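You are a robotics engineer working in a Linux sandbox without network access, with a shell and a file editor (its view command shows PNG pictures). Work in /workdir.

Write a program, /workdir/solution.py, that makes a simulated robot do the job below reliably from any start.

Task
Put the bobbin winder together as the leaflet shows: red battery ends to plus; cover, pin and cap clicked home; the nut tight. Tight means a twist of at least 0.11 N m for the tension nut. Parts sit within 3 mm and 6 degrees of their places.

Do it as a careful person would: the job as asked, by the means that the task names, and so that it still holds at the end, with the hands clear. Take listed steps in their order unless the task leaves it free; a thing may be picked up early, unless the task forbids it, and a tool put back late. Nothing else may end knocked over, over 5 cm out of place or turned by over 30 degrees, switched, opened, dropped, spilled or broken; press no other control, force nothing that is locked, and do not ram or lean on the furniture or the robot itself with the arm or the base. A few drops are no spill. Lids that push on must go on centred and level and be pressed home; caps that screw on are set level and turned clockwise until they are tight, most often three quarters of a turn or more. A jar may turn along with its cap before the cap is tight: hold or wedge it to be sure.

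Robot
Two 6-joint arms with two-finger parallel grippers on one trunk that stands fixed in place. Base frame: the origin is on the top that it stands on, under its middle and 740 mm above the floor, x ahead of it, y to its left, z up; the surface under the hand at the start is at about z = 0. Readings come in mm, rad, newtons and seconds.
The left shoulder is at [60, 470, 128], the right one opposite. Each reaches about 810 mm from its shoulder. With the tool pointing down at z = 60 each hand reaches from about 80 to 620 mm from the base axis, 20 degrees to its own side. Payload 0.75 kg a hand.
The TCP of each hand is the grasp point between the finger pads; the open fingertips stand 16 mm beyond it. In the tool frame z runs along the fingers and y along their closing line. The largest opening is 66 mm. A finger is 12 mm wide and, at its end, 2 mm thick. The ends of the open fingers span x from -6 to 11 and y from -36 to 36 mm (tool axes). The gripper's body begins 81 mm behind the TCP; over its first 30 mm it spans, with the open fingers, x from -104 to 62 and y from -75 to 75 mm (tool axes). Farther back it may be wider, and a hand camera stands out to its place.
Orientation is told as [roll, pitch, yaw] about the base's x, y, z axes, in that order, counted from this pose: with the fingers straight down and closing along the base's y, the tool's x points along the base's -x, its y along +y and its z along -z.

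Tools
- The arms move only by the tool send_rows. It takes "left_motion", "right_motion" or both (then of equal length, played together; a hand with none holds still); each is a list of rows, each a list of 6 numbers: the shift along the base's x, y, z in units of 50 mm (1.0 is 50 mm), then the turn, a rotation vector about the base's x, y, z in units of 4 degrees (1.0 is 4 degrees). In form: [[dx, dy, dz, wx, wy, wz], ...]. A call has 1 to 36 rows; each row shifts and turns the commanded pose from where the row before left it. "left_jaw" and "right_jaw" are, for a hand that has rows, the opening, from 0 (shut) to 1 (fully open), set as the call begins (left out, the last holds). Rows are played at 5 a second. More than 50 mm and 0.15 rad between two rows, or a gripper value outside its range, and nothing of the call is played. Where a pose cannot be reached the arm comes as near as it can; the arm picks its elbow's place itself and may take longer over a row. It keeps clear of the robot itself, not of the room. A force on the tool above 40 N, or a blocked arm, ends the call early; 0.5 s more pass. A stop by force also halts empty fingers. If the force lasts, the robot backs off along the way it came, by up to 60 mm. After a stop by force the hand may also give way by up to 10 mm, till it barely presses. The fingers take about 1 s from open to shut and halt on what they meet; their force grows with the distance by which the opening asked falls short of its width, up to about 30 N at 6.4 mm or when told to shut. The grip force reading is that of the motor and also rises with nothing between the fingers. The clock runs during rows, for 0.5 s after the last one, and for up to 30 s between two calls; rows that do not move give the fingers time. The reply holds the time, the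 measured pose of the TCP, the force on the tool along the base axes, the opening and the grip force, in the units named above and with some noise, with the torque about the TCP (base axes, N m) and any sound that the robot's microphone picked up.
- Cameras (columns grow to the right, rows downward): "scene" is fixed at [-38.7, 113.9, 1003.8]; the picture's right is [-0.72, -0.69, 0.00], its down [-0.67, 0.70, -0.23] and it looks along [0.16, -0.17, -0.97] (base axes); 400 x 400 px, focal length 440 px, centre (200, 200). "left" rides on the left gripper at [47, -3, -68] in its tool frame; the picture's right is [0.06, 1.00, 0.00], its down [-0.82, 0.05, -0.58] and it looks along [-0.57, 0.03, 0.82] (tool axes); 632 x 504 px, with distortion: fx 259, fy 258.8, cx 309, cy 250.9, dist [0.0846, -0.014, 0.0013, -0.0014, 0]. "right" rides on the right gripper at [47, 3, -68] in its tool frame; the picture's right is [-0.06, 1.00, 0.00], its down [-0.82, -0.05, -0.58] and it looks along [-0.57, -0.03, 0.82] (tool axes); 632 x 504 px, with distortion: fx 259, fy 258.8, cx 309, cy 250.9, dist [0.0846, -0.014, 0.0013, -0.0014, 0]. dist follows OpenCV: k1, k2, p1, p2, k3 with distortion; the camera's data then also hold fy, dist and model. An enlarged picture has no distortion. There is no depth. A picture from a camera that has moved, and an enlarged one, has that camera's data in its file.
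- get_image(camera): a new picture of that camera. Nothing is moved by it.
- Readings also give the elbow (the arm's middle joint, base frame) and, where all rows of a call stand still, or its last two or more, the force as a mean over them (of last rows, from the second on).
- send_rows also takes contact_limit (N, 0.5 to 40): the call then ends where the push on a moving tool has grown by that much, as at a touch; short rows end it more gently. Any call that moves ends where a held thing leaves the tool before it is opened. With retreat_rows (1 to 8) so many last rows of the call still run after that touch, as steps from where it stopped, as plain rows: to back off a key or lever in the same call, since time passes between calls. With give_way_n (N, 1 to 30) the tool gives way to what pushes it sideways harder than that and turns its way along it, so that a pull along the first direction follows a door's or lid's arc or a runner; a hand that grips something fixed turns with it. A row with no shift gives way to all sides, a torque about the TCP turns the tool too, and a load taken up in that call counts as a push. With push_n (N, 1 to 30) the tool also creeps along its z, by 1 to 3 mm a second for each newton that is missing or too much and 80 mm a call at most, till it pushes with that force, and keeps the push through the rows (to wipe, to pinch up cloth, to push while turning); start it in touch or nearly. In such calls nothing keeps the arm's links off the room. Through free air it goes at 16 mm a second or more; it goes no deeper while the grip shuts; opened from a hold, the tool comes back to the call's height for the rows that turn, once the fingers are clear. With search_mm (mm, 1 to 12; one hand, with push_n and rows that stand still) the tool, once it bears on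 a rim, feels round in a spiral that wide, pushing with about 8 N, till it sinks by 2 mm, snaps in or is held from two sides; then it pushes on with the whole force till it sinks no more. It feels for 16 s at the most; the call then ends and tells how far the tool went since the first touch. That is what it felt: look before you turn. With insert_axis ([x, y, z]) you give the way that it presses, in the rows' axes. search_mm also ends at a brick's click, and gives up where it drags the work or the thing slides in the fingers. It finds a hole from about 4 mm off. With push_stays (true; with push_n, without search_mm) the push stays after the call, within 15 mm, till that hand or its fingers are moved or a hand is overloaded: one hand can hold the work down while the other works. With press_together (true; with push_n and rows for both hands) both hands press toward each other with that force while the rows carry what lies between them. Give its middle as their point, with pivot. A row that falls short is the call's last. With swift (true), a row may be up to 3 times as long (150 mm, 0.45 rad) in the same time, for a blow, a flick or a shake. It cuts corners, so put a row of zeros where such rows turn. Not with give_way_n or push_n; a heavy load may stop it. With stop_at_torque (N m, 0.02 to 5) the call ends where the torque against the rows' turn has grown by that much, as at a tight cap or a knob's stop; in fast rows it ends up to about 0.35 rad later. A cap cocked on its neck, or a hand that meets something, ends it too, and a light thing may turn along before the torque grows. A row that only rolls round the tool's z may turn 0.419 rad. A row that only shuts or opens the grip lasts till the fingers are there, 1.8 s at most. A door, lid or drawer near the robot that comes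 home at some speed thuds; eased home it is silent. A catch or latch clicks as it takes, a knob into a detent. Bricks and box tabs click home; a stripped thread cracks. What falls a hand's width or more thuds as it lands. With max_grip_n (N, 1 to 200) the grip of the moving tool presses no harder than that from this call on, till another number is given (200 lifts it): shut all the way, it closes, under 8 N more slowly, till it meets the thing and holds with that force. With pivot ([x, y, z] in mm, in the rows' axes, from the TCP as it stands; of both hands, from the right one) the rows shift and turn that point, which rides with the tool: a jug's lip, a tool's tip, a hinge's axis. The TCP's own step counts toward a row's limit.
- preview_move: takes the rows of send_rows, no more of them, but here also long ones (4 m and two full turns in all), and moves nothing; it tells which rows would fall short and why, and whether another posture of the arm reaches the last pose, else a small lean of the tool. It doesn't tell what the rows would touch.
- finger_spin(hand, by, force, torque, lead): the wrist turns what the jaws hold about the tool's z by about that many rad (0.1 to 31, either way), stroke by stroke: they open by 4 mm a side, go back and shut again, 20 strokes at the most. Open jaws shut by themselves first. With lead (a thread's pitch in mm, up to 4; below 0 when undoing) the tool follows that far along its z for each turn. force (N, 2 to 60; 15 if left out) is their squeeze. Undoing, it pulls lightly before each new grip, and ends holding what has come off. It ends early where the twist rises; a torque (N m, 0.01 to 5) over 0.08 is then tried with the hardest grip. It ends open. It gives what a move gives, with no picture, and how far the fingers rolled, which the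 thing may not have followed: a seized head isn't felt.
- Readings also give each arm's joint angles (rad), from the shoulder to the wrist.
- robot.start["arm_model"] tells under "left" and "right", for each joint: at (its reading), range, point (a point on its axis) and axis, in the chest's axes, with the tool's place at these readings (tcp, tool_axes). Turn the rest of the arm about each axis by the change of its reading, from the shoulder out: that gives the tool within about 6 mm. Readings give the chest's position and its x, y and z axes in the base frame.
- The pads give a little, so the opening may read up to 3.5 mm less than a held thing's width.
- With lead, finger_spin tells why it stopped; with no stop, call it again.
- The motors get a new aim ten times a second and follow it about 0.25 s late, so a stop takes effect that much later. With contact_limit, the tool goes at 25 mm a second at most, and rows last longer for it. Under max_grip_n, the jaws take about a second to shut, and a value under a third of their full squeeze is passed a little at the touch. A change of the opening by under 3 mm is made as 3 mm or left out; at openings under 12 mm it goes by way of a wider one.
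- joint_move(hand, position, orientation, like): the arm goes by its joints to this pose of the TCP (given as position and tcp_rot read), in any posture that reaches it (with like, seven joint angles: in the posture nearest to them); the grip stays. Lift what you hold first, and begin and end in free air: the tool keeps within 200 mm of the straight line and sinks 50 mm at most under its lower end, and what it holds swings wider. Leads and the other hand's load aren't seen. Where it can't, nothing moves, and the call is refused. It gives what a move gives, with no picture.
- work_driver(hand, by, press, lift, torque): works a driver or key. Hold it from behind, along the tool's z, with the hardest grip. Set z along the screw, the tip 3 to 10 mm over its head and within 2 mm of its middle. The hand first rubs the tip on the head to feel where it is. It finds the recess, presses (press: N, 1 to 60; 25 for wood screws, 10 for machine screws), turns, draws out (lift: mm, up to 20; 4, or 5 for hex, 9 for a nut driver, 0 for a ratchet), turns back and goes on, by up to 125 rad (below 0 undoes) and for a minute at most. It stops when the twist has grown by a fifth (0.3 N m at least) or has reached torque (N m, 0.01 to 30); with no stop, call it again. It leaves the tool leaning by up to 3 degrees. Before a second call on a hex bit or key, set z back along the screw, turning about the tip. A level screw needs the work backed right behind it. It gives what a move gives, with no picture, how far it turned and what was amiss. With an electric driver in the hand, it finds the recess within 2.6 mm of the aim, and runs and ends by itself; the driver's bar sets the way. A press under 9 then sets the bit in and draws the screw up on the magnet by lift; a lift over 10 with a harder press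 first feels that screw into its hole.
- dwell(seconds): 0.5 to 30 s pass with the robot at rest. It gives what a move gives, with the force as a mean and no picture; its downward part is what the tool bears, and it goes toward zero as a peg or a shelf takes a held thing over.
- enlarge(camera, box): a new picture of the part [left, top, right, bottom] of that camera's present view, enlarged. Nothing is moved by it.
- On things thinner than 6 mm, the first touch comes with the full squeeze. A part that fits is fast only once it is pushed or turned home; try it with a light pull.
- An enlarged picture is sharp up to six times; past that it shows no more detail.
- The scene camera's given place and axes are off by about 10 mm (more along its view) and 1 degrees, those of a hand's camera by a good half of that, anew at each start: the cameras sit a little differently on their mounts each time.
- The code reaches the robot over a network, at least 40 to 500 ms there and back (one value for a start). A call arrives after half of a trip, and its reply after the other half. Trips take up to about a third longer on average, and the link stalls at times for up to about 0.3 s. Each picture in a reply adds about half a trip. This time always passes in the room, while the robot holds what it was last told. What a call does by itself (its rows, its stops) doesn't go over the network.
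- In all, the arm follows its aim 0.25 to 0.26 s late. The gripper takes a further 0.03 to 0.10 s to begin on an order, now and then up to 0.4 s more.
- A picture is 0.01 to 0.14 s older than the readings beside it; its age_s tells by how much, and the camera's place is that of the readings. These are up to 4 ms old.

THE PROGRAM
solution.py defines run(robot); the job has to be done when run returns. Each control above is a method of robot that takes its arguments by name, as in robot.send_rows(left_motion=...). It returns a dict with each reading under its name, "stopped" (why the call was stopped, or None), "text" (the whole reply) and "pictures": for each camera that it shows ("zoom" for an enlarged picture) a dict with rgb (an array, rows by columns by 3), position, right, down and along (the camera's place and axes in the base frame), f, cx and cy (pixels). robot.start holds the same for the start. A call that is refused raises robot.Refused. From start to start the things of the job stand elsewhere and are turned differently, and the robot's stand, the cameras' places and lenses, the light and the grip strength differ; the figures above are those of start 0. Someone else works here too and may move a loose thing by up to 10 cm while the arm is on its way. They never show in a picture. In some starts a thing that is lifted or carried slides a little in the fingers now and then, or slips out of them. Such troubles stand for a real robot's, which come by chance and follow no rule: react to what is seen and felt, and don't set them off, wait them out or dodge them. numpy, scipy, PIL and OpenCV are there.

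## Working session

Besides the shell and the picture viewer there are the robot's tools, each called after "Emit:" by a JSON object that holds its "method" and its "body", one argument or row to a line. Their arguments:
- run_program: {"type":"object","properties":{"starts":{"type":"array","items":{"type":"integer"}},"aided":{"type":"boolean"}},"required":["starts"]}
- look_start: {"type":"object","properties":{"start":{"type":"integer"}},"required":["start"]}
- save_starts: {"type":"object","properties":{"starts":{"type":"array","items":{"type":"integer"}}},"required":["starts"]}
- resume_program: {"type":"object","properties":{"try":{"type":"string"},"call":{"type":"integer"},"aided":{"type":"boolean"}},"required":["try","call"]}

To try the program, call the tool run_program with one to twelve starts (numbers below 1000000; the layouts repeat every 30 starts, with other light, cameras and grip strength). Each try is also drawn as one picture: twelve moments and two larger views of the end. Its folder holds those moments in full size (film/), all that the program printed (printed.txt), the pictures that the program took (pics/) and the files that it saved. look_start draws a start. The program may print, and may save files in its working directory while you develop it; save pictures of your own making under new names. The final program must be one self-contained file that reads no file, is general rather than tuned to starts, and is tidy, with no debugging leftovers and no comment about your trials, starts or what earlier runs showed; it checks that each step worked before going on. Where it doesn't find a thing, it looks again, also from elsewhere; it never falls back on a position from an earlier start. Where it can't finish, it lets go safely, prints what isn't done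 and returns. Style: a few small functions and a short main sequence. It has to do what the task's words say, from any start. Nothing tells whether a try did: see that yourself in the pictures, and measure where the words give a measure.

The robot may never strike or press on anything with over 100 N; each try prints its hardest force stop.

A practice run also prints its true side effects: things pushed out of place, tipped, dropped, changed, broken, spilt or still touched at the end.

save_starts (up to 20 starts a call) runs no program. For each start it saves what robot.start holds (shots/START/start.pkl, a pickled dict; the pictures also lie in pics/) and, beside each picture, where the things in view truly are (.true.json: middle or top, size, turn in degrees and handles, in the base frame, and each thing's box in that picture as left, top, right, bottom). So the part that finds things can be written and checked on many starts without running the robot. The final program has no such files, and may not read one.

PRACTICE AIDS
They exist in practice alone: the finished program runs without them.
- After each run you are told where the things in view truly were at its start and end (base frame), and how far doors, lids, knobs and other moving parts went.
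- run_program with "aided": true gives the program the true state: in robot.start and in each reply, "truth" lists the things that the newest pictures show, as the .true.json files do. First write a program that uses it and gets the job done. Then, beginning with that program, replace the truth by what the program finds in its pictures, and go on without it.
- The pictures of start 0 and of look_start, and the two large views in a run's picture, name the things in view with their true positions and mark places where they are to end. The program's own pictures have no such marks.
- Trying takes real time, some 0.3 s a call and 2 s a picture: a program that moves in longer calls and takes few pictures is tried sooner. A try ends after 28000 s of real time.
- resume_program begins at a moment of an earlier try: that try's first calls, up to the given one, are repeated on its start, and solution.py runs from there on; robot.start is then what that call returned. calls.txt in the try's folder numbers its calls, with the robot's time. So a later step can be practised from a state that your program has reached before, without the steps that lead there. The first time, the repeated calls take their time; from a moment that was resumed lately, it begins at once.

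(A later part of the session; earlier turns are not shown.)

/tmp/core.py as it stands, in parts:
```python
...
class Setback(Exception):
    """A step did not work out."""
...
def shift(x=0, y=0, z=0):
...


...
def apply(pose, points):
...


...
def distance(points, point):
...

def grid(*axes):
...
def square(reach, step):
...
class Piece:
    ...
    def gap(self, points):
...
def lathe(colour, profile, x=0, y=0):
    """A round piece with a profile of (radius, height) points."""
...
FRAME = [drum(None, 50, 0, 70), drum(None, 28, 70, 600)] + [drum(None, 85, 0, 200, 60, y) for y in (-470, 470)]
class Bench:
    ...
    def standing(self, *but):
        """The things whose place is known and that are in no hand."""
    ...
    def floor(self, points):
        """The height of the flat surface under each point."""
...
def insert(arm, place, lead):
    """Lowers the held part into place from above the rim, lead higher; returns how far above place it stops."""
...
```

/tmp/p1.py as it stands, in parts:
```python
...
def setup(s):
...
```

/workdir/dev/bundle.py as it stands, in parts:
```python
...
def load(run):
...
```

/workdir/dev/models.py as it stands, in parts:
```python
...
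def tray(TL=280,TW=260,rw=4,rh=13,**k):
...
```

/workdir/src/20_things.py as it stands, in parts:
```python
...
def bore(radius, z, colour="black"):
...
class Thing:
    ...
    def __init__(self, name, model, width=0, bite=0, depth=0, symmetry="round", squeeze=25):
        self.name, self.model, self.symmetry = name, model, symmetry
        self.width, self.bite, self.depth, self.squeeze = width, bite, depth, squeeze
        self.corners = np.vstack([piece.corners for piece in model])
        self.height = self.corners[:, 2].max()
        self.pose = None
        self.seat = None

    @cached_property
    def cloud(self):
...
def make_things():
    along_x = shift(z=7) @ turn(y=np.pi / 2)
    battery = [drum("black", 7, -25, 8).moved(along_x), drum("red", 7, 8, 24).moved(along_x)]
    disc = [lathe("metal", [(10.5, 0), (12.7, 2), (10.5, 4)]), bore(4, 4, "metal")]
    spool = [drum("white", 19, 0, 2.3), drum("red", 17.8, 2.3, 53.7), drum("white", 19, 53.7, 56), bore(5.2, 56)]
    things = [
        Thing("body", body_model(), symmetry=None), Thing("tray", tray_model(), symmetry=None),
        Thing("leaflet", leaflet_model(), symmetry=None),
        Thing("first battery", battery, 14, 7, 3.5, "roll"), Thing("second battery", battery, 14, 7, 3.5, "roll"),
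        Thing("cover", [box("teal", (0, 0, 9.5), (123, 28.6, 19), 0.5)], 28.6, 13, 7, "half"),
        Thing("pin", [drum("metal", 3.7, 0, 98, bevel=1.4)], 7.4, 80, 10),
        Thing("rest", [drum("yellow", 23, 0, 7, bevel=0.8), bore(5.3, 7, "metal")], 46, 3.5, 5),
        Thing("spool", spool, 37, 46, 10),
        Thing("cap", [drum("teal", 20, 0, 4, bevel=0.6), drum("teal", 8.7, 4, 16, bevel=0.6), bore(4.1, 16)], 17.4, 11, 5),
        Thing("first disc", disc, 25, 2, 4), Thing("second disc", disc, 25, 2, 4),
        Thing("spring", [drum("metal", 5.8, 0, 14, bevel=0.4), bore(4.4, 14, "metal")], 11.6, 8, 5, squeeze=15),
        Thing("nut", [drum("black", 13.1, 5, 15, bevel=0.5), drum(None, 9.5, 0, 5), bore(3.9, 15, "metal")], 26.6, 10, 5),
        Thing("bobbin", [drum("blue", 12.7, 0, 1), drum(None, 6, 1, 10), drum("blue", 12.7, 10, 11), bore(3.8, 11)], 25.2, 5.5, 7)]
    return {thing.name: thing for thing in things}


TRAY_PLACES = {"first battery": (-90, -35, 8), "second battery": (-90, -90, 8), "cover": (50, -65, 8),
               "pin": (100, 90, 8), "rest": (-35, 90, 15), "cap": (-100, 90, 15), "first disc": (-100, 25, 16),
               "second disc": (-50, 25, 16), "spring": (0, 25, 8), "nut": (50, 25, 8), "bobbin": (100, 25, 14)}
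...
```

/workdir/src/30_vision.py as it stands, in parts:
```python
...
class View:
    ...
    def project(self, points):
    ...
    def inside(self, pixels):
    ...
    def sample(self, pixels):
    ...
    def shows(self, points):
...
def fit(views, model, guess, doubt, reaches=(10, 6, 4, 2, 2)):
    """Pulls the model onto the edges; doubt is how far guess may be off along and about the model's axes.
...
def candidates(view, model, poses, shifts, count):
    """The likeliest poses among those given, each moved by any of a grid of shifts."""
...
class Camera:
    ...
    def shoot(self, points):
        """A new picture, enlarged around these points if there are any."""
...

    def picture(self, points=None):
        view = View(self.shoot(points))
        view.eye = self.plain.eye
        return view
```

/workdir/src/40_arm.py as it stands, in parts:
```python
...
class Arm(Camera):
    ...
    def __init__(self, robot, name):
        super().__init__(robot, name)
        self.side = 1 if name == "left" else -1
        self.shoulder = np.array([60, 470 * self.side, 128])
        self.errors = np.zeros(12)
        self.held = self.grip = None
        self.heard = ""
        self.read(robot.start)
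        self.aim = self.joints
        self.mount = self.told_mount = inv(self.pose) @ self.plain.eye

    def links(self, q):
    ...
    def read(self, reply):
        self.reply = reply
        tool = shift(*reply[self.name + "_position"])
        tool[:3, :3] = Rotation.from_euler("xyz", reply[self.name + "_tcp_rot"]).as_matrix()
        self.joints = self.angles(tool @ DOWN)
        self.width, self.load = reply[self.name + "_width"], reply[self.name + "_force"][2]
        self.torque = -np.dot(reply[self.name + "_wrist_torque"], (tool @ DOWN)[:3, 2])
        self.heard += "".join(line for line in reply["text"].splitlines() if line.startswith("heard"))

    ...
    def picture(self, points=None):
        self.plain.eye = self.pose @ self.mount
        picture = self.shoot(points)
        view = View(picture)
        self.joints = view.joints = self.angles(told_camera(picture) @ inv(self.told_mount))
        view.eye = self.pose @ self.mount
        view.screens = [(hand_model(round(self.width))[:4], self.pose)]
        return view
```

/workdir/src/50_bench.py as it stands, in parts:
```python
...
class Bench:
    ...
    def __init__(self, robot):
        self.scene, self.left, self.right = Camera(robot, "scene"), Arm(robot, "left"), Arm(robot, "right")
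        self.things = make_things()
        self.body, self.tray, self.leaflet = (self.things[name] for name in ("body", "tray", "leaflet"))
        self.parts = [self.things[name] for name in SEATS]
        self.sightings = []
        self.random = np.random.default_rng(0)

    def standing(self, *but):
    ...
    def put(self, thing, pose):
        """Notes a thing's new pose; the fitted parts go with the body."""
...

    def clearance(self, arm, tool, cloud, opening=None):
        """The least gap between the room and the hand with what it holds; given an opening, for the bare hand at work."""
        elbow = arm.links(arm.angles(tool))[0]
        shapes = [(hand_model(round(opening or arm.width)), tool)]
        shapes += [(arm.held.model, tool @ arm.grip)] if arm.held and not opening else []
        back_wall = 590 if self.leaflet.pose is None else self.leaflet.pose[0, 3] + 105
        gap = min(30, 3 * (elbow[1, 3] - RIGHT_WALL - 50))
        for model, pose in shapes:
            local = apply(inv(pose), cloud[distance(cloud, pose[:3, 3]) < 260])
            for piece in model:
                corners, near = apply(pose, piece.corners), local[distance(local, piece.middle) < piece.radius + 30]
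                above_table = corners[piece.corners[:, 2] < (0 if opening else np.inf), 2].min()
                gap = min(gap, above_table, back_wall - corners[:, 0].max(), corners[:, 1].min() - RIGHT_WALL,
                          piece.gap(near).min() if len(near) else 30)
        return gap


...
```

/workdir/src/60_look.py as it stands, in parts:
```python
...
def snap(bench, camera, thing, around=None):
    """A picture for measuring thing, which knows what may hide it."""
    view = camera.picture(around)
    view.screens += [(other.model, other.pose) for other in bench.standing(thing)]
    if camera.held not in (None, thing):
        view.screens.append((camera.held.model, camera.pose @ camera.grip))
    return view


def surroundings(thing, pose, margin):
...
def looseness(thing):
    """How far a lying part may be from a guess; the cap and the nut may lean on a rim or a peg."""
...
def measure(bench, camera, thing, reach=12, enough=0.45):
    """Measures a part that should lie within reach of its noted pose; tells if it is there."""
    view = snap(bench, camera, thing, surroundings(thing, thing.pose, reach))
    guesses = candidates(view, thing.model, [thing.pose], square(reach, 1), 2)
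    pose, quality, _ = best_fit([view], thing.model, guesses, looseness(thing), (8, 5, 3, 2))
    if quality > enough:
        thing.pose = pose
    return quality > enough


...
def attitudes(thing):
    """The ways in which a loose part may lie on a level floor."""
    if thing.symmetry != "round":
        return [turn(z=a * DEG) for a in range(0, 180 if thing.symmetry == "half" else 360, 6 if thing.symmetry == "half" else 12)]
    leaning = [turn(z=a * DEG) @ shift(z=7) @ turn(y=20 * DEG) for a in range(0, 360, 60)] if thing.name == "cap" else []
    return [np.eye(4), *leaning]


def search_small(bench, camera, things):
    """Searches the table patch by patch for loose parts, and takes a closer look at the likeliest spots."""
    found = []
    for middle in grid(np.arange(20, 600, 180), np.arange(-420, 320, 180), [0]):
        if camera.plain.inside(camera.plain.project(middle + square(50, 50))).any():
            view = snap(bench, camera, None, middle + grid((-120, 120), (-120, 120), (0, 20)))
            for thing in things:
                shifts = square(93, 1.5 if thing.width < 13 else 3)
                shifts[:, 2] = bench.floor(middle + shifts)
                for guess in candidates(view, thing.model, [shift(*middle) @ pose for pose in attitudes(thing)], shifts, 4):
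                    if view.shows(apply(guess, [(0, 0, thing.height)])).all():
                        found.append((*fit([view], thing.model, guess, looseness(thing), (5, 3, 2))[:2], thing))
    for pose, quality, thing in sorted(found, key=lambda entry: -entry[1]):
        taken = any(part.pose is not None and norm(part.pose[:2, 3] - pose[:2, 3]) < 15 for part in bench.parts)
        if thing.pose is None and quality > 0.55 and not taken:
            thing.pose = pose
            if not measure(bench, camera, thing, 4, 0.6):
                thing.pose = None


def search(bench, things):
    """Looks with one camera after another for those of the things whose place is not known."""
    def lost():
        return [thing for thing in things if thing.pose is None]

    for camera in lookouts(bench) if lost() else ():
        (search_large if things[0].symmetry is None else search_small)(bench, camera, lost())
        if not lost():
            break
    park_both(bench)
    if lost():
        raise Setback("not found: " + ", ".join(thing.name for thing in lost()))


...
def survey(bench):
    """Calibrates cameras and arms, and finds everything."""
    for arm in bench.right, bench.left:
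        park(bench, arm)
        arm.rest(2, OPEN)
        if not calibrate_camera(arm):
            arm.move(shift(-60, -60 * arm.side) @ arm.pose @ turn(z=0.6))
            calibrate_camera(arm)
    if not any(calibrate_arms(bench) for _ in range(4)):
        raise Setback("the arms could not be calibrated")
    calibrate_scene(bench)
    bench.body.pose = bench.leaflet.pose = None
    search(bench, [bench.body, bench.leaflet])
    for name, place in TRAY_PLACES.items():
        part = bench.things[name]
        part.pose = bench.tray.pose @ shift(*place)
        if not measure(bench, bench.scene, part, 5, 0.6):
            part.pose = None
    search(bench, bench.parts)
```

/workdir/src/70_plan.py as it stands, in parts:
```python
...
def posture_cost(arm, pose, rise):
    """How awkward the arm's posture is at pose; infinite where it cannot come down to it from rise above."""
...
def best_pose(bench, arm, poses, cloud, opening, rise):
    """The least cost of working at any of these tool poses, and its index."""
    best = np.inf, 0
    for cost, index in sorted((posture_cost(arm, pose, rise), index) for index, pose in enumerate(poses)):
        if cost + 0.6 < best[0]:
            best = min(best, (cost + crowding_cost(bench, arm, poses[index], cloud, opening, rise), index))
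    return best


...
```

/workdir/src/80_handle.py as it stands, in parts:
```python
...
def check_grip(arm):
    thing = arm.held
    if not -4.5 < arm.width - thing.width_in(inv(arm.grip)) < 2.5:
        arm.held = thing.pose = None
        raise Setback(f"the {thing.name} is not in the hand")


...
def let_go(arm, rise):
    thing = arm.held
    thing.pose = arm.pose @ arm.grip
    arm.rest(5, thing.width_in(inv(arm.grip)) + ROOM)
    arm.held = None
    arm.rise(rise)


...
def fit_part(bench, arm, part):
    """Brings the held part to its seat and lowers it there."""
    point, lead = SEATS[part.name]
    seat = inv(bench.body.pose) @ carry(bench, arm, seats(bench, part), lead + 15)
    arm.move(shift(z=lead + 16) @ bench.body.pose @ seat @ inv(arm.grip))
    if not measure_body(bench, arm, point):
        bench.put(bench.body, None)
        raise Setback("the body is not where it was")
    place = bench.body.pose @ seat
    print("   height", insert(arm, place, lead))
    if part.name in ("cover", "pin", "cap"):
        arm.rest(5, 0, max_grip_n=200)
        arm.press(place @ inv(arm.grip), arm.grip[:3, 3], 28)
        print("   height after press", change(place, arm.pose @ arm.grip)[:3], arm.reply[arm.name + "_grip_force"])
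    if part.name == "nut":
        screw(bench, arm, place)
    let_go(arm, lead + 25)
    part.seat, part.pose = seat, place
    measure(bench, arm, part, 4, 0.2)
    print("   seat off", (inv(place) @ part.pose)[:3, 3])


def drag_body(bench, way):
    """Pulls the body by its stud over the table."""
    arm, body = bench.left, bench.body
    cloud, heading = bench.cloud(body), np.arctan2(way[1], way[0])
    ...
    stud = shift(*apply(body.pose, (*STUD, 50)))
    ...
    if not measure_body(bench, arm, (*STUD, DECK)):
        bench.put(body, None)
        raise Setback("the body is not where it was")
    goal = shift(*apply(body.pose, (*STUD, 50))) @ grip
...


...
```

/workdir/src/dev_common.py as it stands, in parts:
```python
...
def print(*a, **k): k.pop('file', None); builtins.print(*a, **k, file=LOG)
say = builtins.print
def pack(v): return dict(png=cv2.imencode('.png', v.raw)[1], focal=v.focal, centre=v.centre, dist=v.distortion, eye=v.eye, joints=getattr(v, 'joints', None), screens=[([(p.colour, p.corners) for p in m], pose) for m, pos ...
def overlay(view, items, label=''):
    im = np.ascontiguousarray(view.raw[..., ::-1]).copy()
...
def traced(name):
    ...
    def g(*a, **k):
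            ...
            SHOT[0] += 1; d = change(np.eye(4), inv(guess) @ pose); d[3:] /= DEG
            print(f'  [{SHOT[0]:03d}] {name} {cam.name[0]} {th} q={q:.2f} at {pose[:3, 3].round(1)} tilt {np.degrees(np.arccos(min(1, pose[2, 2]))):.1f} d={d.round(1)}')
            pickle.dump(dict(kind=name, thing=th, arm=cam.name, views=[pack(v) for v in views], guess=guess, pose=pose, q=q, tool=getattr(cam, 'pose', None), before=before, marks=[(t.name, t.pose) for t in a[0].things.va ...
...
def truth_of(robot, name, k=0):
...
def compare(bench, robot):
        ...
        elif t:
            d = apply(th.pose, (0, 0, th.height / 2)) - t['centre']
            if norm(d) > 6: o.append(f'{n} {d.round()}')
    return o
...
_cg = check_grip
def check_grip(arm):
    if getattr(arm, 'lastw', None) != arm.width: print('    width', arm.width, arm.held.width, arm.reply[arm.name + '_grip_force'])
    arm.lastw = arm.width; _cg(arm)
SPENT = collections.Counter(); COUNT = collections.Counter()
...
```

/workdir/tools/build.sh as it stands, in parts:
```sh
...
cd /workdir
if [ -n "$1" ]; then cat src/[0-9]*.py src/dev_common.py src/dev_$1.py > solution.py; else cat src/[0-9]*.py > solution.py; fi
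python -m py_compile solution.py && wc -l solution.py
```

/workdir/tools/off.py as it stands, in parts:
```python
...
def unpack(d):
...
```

```bash
cd /workdir; python - <<'E'
def sub(f,a,b,n=1):
    s=open(f).read(); assert a in s,(f,a); open(f,'w').write(s.replace(a,b,n))
sub('src/20_things.py','''[lathe("metal", [(10.5, 0), (12.7, 2), (10.5, 4)]), bore(4, 4, "metal")]''','''[lathe("metal", [(11.3, 0), (12.65, 2), (11.3, 4)]), bore(11.3, 4, "metal"), bore(4.1, 4.02, "metal")]''')
f='src/60_look.py'
s=open(f).read()
i=s.index('def search_small'); j=s.index('def search(')
s=s[:i]+'''def plausible(bench, view, thing, pose):
    """Whether a part may lie at pose: in view, inside no other thing, and with a gleam if it is of metal."""
    around = apply(inv(pose), bench.cloud(thing))
    around = around[distance(around, 0) < 130]
    if not view.shows(apply(pose, thing.corners.mean(0)[None])).all() or any((p.gap(around) < -2.5).any() for p in thing.model):
        return False
    inner, outer = (view.sample(view.project(apply(pose, thing.cloud * (k, k, 1)))[None])[0].min(1) for k in (1, 1.8))
    return thing.model[0].colour != "metal" or np.percentile(inner, 90) > 1.15 * np.median(outer)


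def spot_parts(bench, view, things, middle):
    """The pose, the quality of the fit and the thing for what looks like one of the things in a patch of the table."""
    for thing in things:
        shifts = square(93, 1.5 if thing.width < 13 else 3)
        shifts[:, 2] = bench.floor(middle + shifts)
        guesses = candidates(view, thing.model, [shift(*middle) @ pose for pose in attitudes(thing)], shifts, 12)
        for guess in itertools.islice((guess for guess in guesses if plausible(bench, view, thing, guess)), 4):
            yield *fit([view], thing.model, guess, looseness(thing), (5, 3, 2))[:2], thing


def search_small(bench, camera, things):
    """Searches the tray's places and then the table, patch by patch, and takes a closer look at the likeliest spots."""
    def confirm(thing, pose):
        thing.pose = pose
        if not (camera.sees(pose[:3, 3]) and measure(bench, camera, thing, 5, 0.55)):
            thing.pose = None

    for thing in things:
        if thing.name in TRAY_PLACES:
            confirm(thing, bench.tray.pose @ shift(*TRAY_PLACES[thing.name]))
    things, found = [thing for thing in things if thing.pose is None], []
    for middle in grid(np.arange(20, 600, 180), np.arange(-420, 320, 180), [0]) if things else ():
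        if camera.sees(middle + square(50, 50)):
            view = snap(bench, camera, None, middle + grid((-120, 120), (-120, 120), (0, 20)))
            found += spot_parts(bench, view, things, middle)
    for pose, quality, thing in sorted(found, key=lambda entry: -entry[1]):
        taken = any(part.pose is not None and norm(part.pose[:2, 3] - pose[:2, 3]) < 15 for part in bench.parts)
        if thing.pose is None and quality > 0.5 and not taken:
            confirm(thing, pose)


'''+s[j:]
i=s.index('    for name, place in TRAY_PLACES.items():\n        part = bench'); j=s.index('    search(bench, bench.parts)')
s=s[:i]+s[j:]
s=s.replace('''    view.screens += [(other.model, other.pose) for other in bench.standing(thing)]
''','''    view.screens += [(FRAME, np.eye(4))] + [(other.model, other.pose) for other in bench.standing(thing)]
''')
open(f,'w').write(s)
sub('src/30_vision.py','''    def picture(self, points=None):''','''    def sees(self, points):
        return self.plain.inside(self.plain.project(points)).any()

    def picture(self, points=None):''')
sub('src/40_arm.py','''        self.plain.eye = self.pose @ self.mount
        picture = self.shoot(points)''','''        picture = self.shoot(points)''')
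sub('src/40_arm.py','''        self.heard = ""
        self.read(robot.start)
        self.aim = self.joints
        self.mount = self.told_mount = inv(self.pose) @ self.plain.eye
''','''        self.heard, self.mount, eye = "", np.eye(4), self.plain.eye
        self.read(robot.start)
        self.aim = self.joints
        self.mount = self.told_mount = inv(self.pose) @ eye
''')
sub('src/40_arm.py','''        self.heard += ""''','''        self.plain.eye = self.pose @ self.mount
        self.heard += ""''')
E
cat > /tmp/t1.py <<'E'
import sys,time; sys.path.insert(0,'/tmp')
from p1 import *
for s in sys.argv[1:]:
    ref=setup(int(s)); b=setup(int(s)); R={}; t0=time.time()
    files=sorted(glob.glob(f'runs/025_start{s}/t*.pkl')); last=dict(pickle.load(open(files[-1],'rb'))['marks'])
    for f in files:
        d=pickle.load(open(f,'rb'))
        if d['around'] is None: continue
        M=dict(d['marks']); D=M['tray']@inv(ref.tray.pose)
        for n,t in b.things.items(): t.pose=M[n] if n in('tray','body','leaflet') else D@ref.things[n].pose
        T={n:b.things[n].pose for n in ('spool','cap','cover','nut','spring')}
        for n in T: b.things[n].pose=None
        v=unpack(d['view']); v.screens=v.screens[:d['cam']!='scene']+[(FRAME,np.eye(4))]+[(o.model,o.pose) for o in b.standing()]
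        mid=d['around'].mean(0)*(1,1,0)
        for pose,q,th in spot_parts(b,v,[b.things[n] for n in T],mid):
            ok=norm((pose-T[th.name])[:2,3])<12; R.setdefault((d['cam']=='scene',th.name),[[0],[(0,0)]])[not ok].append(q if ok else (q,(inv(b.tray.pose)@pose)[:2,3].round().astype(int).tolist()))
    for sc in True,False: print(s,'scene' if sc else 'hand ',' | '.join(f"{n} {max(r[0]):.2f} x {max(r[1],key=lambda x:x[0])[0]:.2f}"+(str(max(r[1],key=lambda x:x[0])[1]) if max(r[1],key=lambda x:x[0])[0]>.5 else '') for (c,n),r in sorted(R.items()) if c==sc),round(time.time()-t0),flush=True)
E
(python /tmp/t1.py 5 13 22 9 14 > /tmp/a.txt 2>&1 & sleep 1; python /tmp/t1.py 0 6 7 10 17 > /tmp/b.txt 2>&1; wait); cat /tmp/a.txt /tmp/b.txt
```

```text
Still running in the background as job /tmp/bash_jobs.1000/8b73cf82d9f4 (pid 4622).
```

```bash
cat /tmp/a.txt /tmp/b.txt
```

```text
5 scene cap 0.92 x 0.52[43, 110] | cover 0.98 x 0.70[69, -65] | nut 0.90 x 0.58[-161, 107] | spool 0.87 x 0.25 | spring 0.78 x 0.58[312, 185] 233
5 hand  cap 0.94 x 0.41 | cover 0.75 x 0.49 | nut 0.87 x 0.51[-159, 94] | spool 0.94 x 0.18 | spring 0.78 x 0.76[-425, -80] 233
13 scene cap 1.00 x 0.45 | cover 0.77 x 0.59[80, -47] | nut 0.33 x 0.47 | spool 0.83 x 0.19 | spring 0.83 x 0.52[-233, 121] 172
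13 hand  cap 1.00 x 0.47 | cover 0.99 x 0.58[51, -34] | nut 0.78 x 0.48 | spool 0.91 x 0.21 | spring 0.72 x 0.62[-31, 32] 172
0 scene cap 0.88 x 0.28 | cover 0.98 x 0.80[68, -66] | nut 0.87 x 0.46 | spool 0.89 x 0.25 | spring 0.78 x 0.62[355, 218] 233
0 hand  cap 0.90 x 0.71[137, 197] | cover 0.99 x 0.77[63, -66] | nut 0.87 x 0.43 | spool 0.79 x 0.26 | spring 0.79 x 0.51[55, 31] 233
6 scene cap 1.00 x 0.26 | cover 0.89 x 0.71[79, -85] | nut 0.44 x 0.38 | spool 0.86 x 0.27 | spring 0.87 x 0.89[-389, 369] 209
6 hand  cap 1.00 x 0.49 | cover 0.00 x 0.46 | nut 0.94 x 0.55[132, 175] | spool 0.88 x 0.24 | spring 0.82 x 0.59[133, 172] 209
```

```bash
kill -- -$(cat /tmp/bash_jobs.1000/8b73cf82d9f4/pid); cd /workdir; python - <<'E'
def sub(f,a,b,n=1):
    s=open(f).read(); assert a in s,(f,a); open(f,'w').write(s.replace(a,b,n))
f='src/60_look.py'
sub(f,'''def plausible(bench, view, thing, pose):''','''def plausible(view, thing, pose, cloud):''')
sub(f,'''    around = apply(inv(pose), bench.cloud(thing))
    around = around[distance(around, 0) < 130]
''','''    around = apply(inv(pose), cloud[distance(cloud, pose[:3, 3]) < norm(thing.corners, axis=1).max()])
''')
sub(f,'''    for thing in things:
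        shifts = square(93,''','''    cloud = bench.cloud()
    for thing in things:
        shifts = square(93,''')
sub(f,'plausible(bench, view, thing, guess)','plausible(view, thing, guess, cloud)')
sub(f,'''    for pose, quality, thing in sorted(found, key=lambda entry: -entry[1]):
        taken = any(part.pose is not None and norm(part.pose[:2, 3] - pose[:2, 3]) < 15 for part in bench.parts)
        if thing.pose is None and quality > 0.5 and not taken:
            confirm(thing, pose)
''','''    for pose, quality, thing in sorted(found, key=lambda entry: -promise(*entry)):
        taken = any(part.pose is not None and norm(part.pose[:2, 3] - pose[:2, 3]) < 15 for part in bench.parts)
        if thing.pose is None and promise(pose, quality, thing) > 0.4 and quality > 0.5 and not taken:
            confirm(thing, pose)
''')
sub(f,'''    for thing in things:
        if thing.name in TRAY_PLACES:
''','''    def promise(pose, quality, thing):
        ways = [norm((pose - missed)[:2, 3]) for missed in [bench.tray.pose, *thing.missed]]
        return quality - max(0, ways[-1] - 150) / 1200 - 0.2 * sum(way < 8 for way in ways[1:])

    for thing in things:
        if thing.name in TRAY_PLACES:
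''')
sub(f,'''    view = snap(bench, camera, thing, surroundings(thing, thing.pose, reach))
''','''    reach += 18 * (thing.symmetry == "half")
    view = snap(bench, camera, thing, surroundings(thing, thing.pose, reach))
''')
sub(f,'range(0, 180 if thing.symmetry == "half" else 360, 6 if thing.symmetry == "half" else 12)','(range(0, 180, 6) if thing.symmetry == "half" else range(0, 360, 12))')
sub('src/20_things.py','''        self.pose = None
        self.seat = None
''','''        self.pose = self.seat = None
        self.missed = []
''')
sub('src/50_bench.py','''    def clearance(''','''    def lose(self, thing, why):
        """Notes that the thing is not where it was taken to be, and returns the setback to raise."""
        thing.missed.append(thing.pose)
        self.put(thing, None)
        return Setback(f"the {thing.name} {why}")

    def clearance(''')
sub('src/50_bench.py','''        self.random = np.random.default_rng(0)
''','''        self.random, self.variety = np.random.default_rng(0), 0
''')
sub('src/70_plan.py','''    for cost, index in sorted((posture_cost(arm, pose, rise), index) for index, pose in enumerate(poses)):''',
'''    costs = [posture_cost(arm, pose, rise) for pose in poses] + bench.variety * bench.random.random(len(poses))
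    for cost, index in sorted(zip(costs, itertools.count())):''')
f='src/80_handle.py'
sub(f,'''def check_grip(arm):''','''def check_grip(bench, arm):''')
sub(f,'''        arm.held = thing.pose = None
        raise Setback(f"the {thing.name} is not in the hand")''','''        arm.held = None
        raise bench.lose(thing, "is not in the hand")''')
sub(f,'check_grip(arm)','check_grip(bench, arm)',99)
sub(f,'''        thing.pose = None
        raise Setback(f"the {thing.name} is not where it was")''','''        raise bench.lose(thing, "is not where it was")''')
sub(f,'''        bench.put(bench.body, None)
        raise Setback("the body is not where it was")''','''        raise bench.lose(bench.body, "is not where it was")''')
sub(f,'''        bench.put(body, None)
        raise Setback("the body is not where it was")''','''        raise bench.lose(body, "is not where it was")''')
sub('src/dev_common.py','''def check_grip(arm):''','''def check_grip(bench, arm):''')
sub('src/dev_common.py','_cg(arm)','_cg(bench, arm)')
sub('src/dev_common.py','''            d = apply(th.pose, (0, 0, th.height / 2)) - t['centre']
''','''            d = apply(th.pose, (0, 0, th.height / 2)) - t['centre'] - (*(bench.tray.pose[:2, 3] - truth_of(robot, 'tray')['centre'][:2]), 0)
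''')
sub('src/dev_common.py','if norm(d) > 6:','if norm(d) > 9:')
sub('src/dev_common.py',"q={q:.2f} at {pose[:3, 3].round(1)} tilt {np.degrees(np.arccos(min(1, pose[2, 2]))):.1f} d={d.round(1)}')","q={q:.2f} at {N(pose[:3, 3])} tilt {np.degrees(np.arccos(min(1, pose[2, 2]))):.1f} d={N(d)}')")
sub('src/dev_common.py',"say = builtins.print\n","say = builtins.print\ndef N(v): return '(' + ','.join(f'{x:.1f}'.replace('-0.0', '0').replace('.0', '') for x in v) + ')'\n")
E
tools/build.sh t2
```

```text
1487 solution.py
```

Emit:
{"method": "run_program", "body": {
  "starts": [17,6,5,10,7,0],
  "aided": true
}}

```text
start 17: the program ran to its end; ended at 187 s after 100 calls; force stops 0; side effects: bw spool is still touched; picture: runs/026_start17/film.png
truly, at the start (base frame, mm): bobbin winder body middle [267.0, 165.0, 42.0], turned -125.0 degrees; battery middle [240.0, -54.0, 15.0], turned 132.0 degrees; battery middle [185.0, -54.0, 15.0], turned 132.0 degrees; spool rest middle [366.0, -107.0, 19.0], turned -89.0 degrees; piecing thread spool middle [556.0, -239.0, 28.0], turned -170.0 degrees; tension disc middle [300.0, -43.0, 18.0], turned -89.0 degrees; tension disc middle [301.0, -93.0, 18.0], turned -89.0 degrees; large bobbin middle [302.0, -243.0, 20.0], turned -89.0 degrees; battery cover middle [212.0, -194.0, 18.0], turned -89.0 degrees; spool pin middle [367.0, -242.0, 57.0], turned -89.0 degrees; spool cap middle [411.0, -331.0, 8.0], turned 53.0 degrees; tension nut middle [259.0, -149.0, 16.0], turned -168.0 degrees; grey parts tray middle [276.0, -143.0, 13.0], turned -89.0 degrees; bobbin winder leaflet middle [582.0, 24.0, 133.0], turned -91.0 degrees
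truly, at the end (base frame, mm): bobbin winder body middle [267.0, 165.0, 42.0], turned -125.0 degrees; battery middle [240.0, -54.0, 15.0], turned 132.0 degrees; battery middle [185.0, -54.0, 15.0], turned 132.0 degrees; spool rest middle [366.0, -107.0, 19.0], turned -89.0 degrees; piecing thread spool middle [553.0, -241.0, 57.0], turned -171.0 degrees; tension disc middle [300.0, -43.0, 18.0], turned -89.0 degrees; tension disc middle [301.0, -93.0, 18.0], turned -89.0 degrees; tension spring middle [242.0, -110.0, 15.0], turned -174.0 degrees; large bobbin middle [302.0, -243.0, 20.0], turned -89.0 degrees; battery cover middle [212.0, -194.0, 18.0], turned -89.0 degrees; spool pin middle [367.0, -242.0, 57.0], turned -89.0 degrees; spool cap middle [411.0, -331.0, 8.0], turned 53.0 degrees; tension nut middle [259.0, -149.0, 16.0], turned -168.0 degrees; bobbin winder leaflet middle [582.0, 24.0, 133.0], turned -91.0 degrees; grey parts tray middle [276.0, -143.0, 13.0], turned -89.0 degrees
[]
failed Setback('no clear way for the right arm')

start 6: the program ran to its end; ended at 571 s after 314 calls; force stops 0; side effects: none; picture: runs/026_start6/film.png
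truly, at the start (base frame, mm): bobbin winder body middle [227.0, 104.0, 42.0], turned -93.0 degrees; battery middle [247.0, -112.0, 15.0], turned 122.0 degrees; battery middle [192.0, -115.0, 15.0], turned 122.0 degrees; spool rest middle [374.0, -162.0, 19.0], turned -88.0 degrees; piecing thread spool middle [377.0, -16.0, 28.0], turned 121.0 degrees; tension disc middle [306.0, -100.0, 18.0], turned -88.0 degrees; tension disc middle [308.0, -150.0, 18.0], turned -88.0 degrees; tension spring middle [276.0, -239.0, 15.0], turned 2.0 degrees; large bobbin middle [314.0, -300.0, 20.0], turned -88.0 degrees; battery cover middle [209.0, -271.0, 18.0], turned -111.0 degrees; spool pin middle [379.0, -297.0, 57.0], turned -88.0 degrees; spool cap middle [464.0, -326.0, 8.0], turned -8.0 degrees; tension nut middle [312.0, -250.0, 16.0], turned -88.0 degrees; grey parts tray middle [285.0, -201.0, 13.0], turned -88.0 degrees; bobbin winder leaflet middle [544.0, -34.0, 133.0], turned -92.0 degrees
truly, at the end (base frame, mm): bobbin winder body middle [227.0, 104.0, 42.0], turned -93.0 degrees; battery middle [247.0, -112.0, 15.0], turned 4.0 degrees; battery middle [192.0, -115.0, 15.0], turned 4.0 degrees; spool rest middle [242.0, 183.0, 54.0], turned -49.0 degrees; piecing thread spool middle [241.0, 184.0, 85.0], turned 117.0 degrees; tension disc middle [306.0, -100.0, 18.0], turned -88.0 degrees; tension disc middle [308.0, -150.0, 18.0], turned -88.0 degrees; tension spring middle [276.0, -239.0, 15.0], turned 2.0 degrees; large bobbin middle [314.0, -300.0, 20.0], turned -88.0 degrees; battery cover middle [209.0, -271.0, 18.0], turned -111.0 degrees; spool pin middle [241.0, 184.0, 85.0], turned -62.0 degrees; spool cap middle [241.0, 184.0, 121.0],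 turned 118.0 degrees; tension nut middle [312.0, -250.0, 16.0], turned -88.0 degrees; grey parts tray middle [285.0, -201.0, 13.0], turned -88.0 degrees; bobbin winder leaflet middle [544.0, -34.0, 133.0], turned -92.0 degrees
[]

start 5: the program ran to its end; ended at 305 s after 182 calls; force stops 0; side effects: none; picture: runs/026_start5/film.png
truly, at the start (base frame, mm): bobbin winder body middle [305.0, 211.0, 42.0], turned -90.0 degrees; battery middle [275.0, -47.0, 15.0], turned 144.0 degrees; battery middle [221.0, -36.0, 15.0], turned 144.0 degrees; spool rest middle [387.0, -125.0, 19.0], turned -101.0 degrees; piecing thread spool middle [373.0, -194.0, 36.0], turned -101.0 degrees; tension disc middle [336.0, -48.0, 18.0], turned -101.0 degrees; tension disc middle [326.0, -98.0, 18.0], turned -101.0 degrees; tension spring middle [257.0, -172.0, 15.0], turned 110.0 degrees; large bobbin middle [297.0, -245.0, 20.0], turned -101.0 degrees; battery cover middle [218.0, -178.0, 18.0], turned -101.0 degrees; spool pin middle [360.0, -257.0, 57.0], turned -101.0 degrees; spool cap middle [423.0, -7.0, 14.0], turned -128.0 degrees; tension nut middle [307.0, -196.0, 16.0], turned -101.0 degrees; grey parts tray middle [292.0, -142.0, 13.0], turned -101.0 degrees; bobbin winder leaflet middle [580.0, 75.0, 133.0], turned -90.0 degrees
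truly, at the end (base frame, mm): bobbin winder body middle [305.0, 211.0, 42.0], turned -90.0 degrees; battery middle [275.0, -47.0, 15.0], turned 128.0 degrees; battery middle [221.0, -36.0, 15.0], turned 128.0 degrees; spool rest middle [387.0, -125.0, 19.0], turned -101.0 degrees; piecing thread spool middle [373.0, -194.0, 36.0], turned -101.0 degrees; tension disc middle [271.0, 215.0, 48.0], turned -89.0 degrees; tension disc middle [271.0, 215.0, 82.0], turned -126.0 degrees; tension spring middle [244.0, 35.0, 7.0], turned 29.0 degrees; large bobbin middle [297.0, -245.0, 20.0], turned -101.0 degrees; battery cover middle [218.0, -178.0, 18.0], turned -101.0 degrees; spool pin middle [360.0, -257.0, 57.0], turned -101.0 degrees; spool cap middle [423.0, -7.0, 14.0], turned -128.0 degrees; tension nut middle [307.0, -196.0, 16.0], turned -101.0 degrees; grey parts tray middle [292.0, -142.0, 13.0], turned -101.0 degrees; bobbin winder leaflet middle [580.0, 75.0, 133.0], turned -90.0 degrees
[]
failed Setback('the spring is not where it was')

start 10: the program ran to its end; ended at 297 s after 190 calls; force stops 0; side effects: none; picture: runs/026_start10/film.png
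truly, at the start (base frame, mm): bobbin winder body middle [253.0, 167.0, 42.0], turned 40.0 degrees; battery middle [259.0, -50.0, 15.0], turned 140.0 degrees; battery middle [204.0, -50.0, 15.0], turned 140.0 degrees; spool rest middle [384.0, -105.0, 19.0], turned -90.0 degrees; piecing thread spool middle [483.0, -273.0, 28.0], turned 76.0 degrees; tension disc middle [319.0, -40.0, 18.0], turned -90.0 degrees; tension disc middle [319.0, -90.0, 18.0], turned -90.0 degrees; tension spring middle [339.0, -152.0, 15.0], turned -113.0 degrees; large bobbin middle [319.0, -240.0, 20.0], turned -90.0 degrees; battery cover middle [229.0, -190.0, 18.0], turned -90.0 degrees; spool pin middle [384.0, -240.0, 57.0], turned -90.0 degrees; spool cap middle [445.0, -200.0, 13.0], turned 105.0 degrees; tension nut middle [319.0, -190.0, 16.0], turned -90.0 degrees; grey parts tray middle [294.0, -140.0, 13.0], turned -90.0 degrees; bobbin winder leaflet middle [581.0, 48.0, 133.0], turned -89.0 degrees
truly, at the end (base frame, mm): bobbin winder body middle [253.0, 168.0, 42.0], turned 40.0 degrees; battery middle [258.0, -49.0, 15.0], turned 112.0 degrees; battery middle [203.0, -50.0, 15.0], turned 112.0 degrees; spool rest middle [384.0, -104.0, 19.0], turned -90.0 degrees; piecing thread spool middle [483.0, -273.0, 28.0], turned 76.0 degrees; tension disc middle [271.0, 138.0, 48.0], turned -20.0 degrees; tension disc middle [271.0, 138.0, 52.0], turned 25.0 degrees; large bobbin middle [319.0, -239.0, 20.0], turned -90.0 degrees; battery cover middle [229.0, -189.0, 18.0], turned -90.0 degrees; spool pin middle [384.0, -239.0, 57.0], turned -90.0 degrees; spool cap middle [445.0, -199.0, 13.0], turned 104.0 degrees; tension nut middle [319.0, -189.0, 16.0], turned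 -90.0 degrees; grey parts tray middle [294.0, -139.0, 13.0], turned -90.0 degrees; bobbin winder leaflet middle [581.0, 48.0, 133.0], turned -89.0 degrees
[]
failed Setback('the spring is not where it was')

start 7: the program ran to its end; ended at 246 s after 150 calls; force stops 0; side effects: bw cell0 is still touched; picture: runs/026_start7/film.png
truly, at the start (base frame, mm): bobbin winder body middle [145.0, 189.0, 42.0], turned -93.0 degrees; battery middle [159.0, -50.0, 15.0], turned 130.0 degrees; battery middle [104.0, -50.0, 15.0], turned 130.0 degrees; spool rest middle [284.0, -105.0, 19.0], turned -90.0 degrees; piecing thread spool middle [371.0, -292.0, 28.0], turned -48.0 degrees; tension disc middle [219.0, -40.0, 18.0], turned -90.0 degrees; tension disc middle [219.0, -90.0, 18.0], turned -90.0 degrees; tension spring middle [170.0, -165.0, 15.0], turned -174.0 degrees; large bobbin middle [219.0, -240.0, 20.0], turned -90.0 degrees; battery cover middle [129.0, -190.0, 18.0], turned -90.0 degrees; spool pin middle [284.0, -240.0, 57.0], turned -90.0 degrees; spool cap middle [300.0, 118.0, 8.0], turned -2.0 degrees; tension nut middle [219.0, -190.0, 16.0], turned -90.0 degrees; bobbin winder leaflet middle [443.0, -25.0, 133.0], turned -91.0 degrees; grey parts tray middle [194.0, -140.0, 13.0], turned -90.0 degrees
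truly, at the end (base frame, mm): bobbin winder body middle [214.0, 200.0, 42.0], turned -112.0 degrees; battery middle [253.0, 196.0, 69.0], turned -114.0 degrees; battery middle [104.0, -50.0, 15.0], turned 122.0 degrees; spool rest middle [284.0, -105.0, 19.0], turned -90.0 degrees; piecing thread spool middle [371.0, -292.0, 28.0], turned -48.0 degrees; tension disc middle [219.0, -40.0, 18.0], turned -90.0 degrees; tension disc middle [219.0, -90.0, 18.0], turned -90.0 degrees; tension spring middle [170.0, -165.0, 15.0], turned -174.0 degrees; large bobbin middle [219.0, -240.0, 20.0], turned -90.0 degrees; battery cover middle [129.0, -190.0, 18.0], turned -90.0 degrees; spool pin middle [284.0, -240.0, 57.0], turned -90.0 degrees; spool cap middle [300.0, 118.0, 8.0], turned -2.0 degrees; tension nut middle [219.0, -190.0, 16.0], turned -90.0 degrees; bobbin winder leaflet middle [443.0, -25.0, 133.0], turned -91.0 degrees; grey parts tray middle [194.0, -140.0, 13.0], turned -90.0 degrees
['cap [-4.  1.  8.]']
failed Setback('the body is not where it was')

start 0: the program ran to its end; ended at 529 s after 244 calls; force stops 0; side effects: none; picture: runs/026_start0/film.png
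truly, at the start (base frame, mm): bobbin winder body middle [186.0, 194.0, 42.0], turned 137.0 degrees; battery middle [159.0, -50.0, 15.0], turned 116.0 degrees; battery middle [104.0, -50.0, 15.0], turned 116.0 degrees; spool rest middle [284.0, -105.0, 19.0], turned -90.0 degrees; piecing thread spool middle [358.0, -262.0, 28.0], turned 8.0 degrees; tension disc middle [219.0, -40.0, 18.0], turned -90.0 degrees; tension disc middle [219.0, -90.0, 18.0], turned -90.0 degrees; large bobbin middle [219.0, -240.0, 20.0], turned -90.0 degrees; battery cover middle [129.0, -190.0, 18.0], turned -90.0 degrees; spool pin middle [284.0, -240.0, 57.0], turned -90.0 degrees; spool cap middle [112.0, -300.0, 13.0], turned -151.0 degrees; tension nut middle [219.0, -190.0, 16.0], turned -90.0 degrees; bobbin winder leaflet middle [451.0, 4.0, 133.0], turned -92.0 degrees; grey parts tray middle [194.0, -140.0, 13.0], turned -90.0 degrees
truly, at the end (base frame, mm): bobbin winder body middle [186.0, 194.0, 42.0], turned 137.0 degrees; spool rest middle [284.0, -105.0, 19.0], turned -90.0 degrees; piecing thread spool middle [358.0, -262.0, 28.0], turned 8.0 degrees; tension disc middle [219.0, -40.0, 18.0], turned -90.0 degrees; tension disc middle [219.0, -90.0, 18.0], turned -90.0 degrees; tension spring middle [169.0, -177.0, 15.0], turned 57.0 degrees; large bobbin middle [219.0, -240.0, 20.0], turned -90.0 degrees; battery cover middle [133.0, 195.0, 46.0], turned -43.0 degrees; spool pin middle [284.0, -240.0, 57.0], turned -90.0 degrees; spool cap middle [112.0, -300.0, 13.0], turned -151.0 degrees; tension nut middle [219.0, -190.0, 16.0], turned -90.0 degrees; grey parts tray middle [194.0, -140.0, 13.0], turned -90.0 degrees; bobbin winder leaflet middle [451.0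, 4.0, 133.0], turned -92.0 degrees
[]
```

```bash
cd /workdir; ls; ls src tools; wc -l src/*; ls runs | tail -20
```

```text
__pycache__
dev
pics
runs
shots
solution.py
src
start0
tools
view
src:
10_geometry.py
20_things.py
30_vision.py
40_arm.py
50_bench.py
60_look.py
70_plan.py
80_handle.py
dev_common.py
dev_t1.py
dev_t2.py
dev_t3.py
dev_t4.py

tools:
build.sh
lay.py
mont.py
off.py
tab.py
  140 src/10_geometry.py
   94 src/20_things.py
  201 src/30_vision.py
  211 src/40_arm.py
  117 src/50_bench.py
  260 src/60_look.py
  143 src/70_plan.py
  185 src/80_handle.py
  122 src/dev_common.py
   20 src/dev_t1.py
   14 src/dev_t2.py
   14 src/dev_t3.py
   18 src/dev_t4.py
 1539 total
024_start10
024_start17
024_start5
024_start6
025_start0
025_start10
025_start13
025_start14
025_start17
025_start22
025_start5
025_start6
025_start7
025_start9
026_start0
026_start10
026_start17
026_start5
026_start6
026_start7
```

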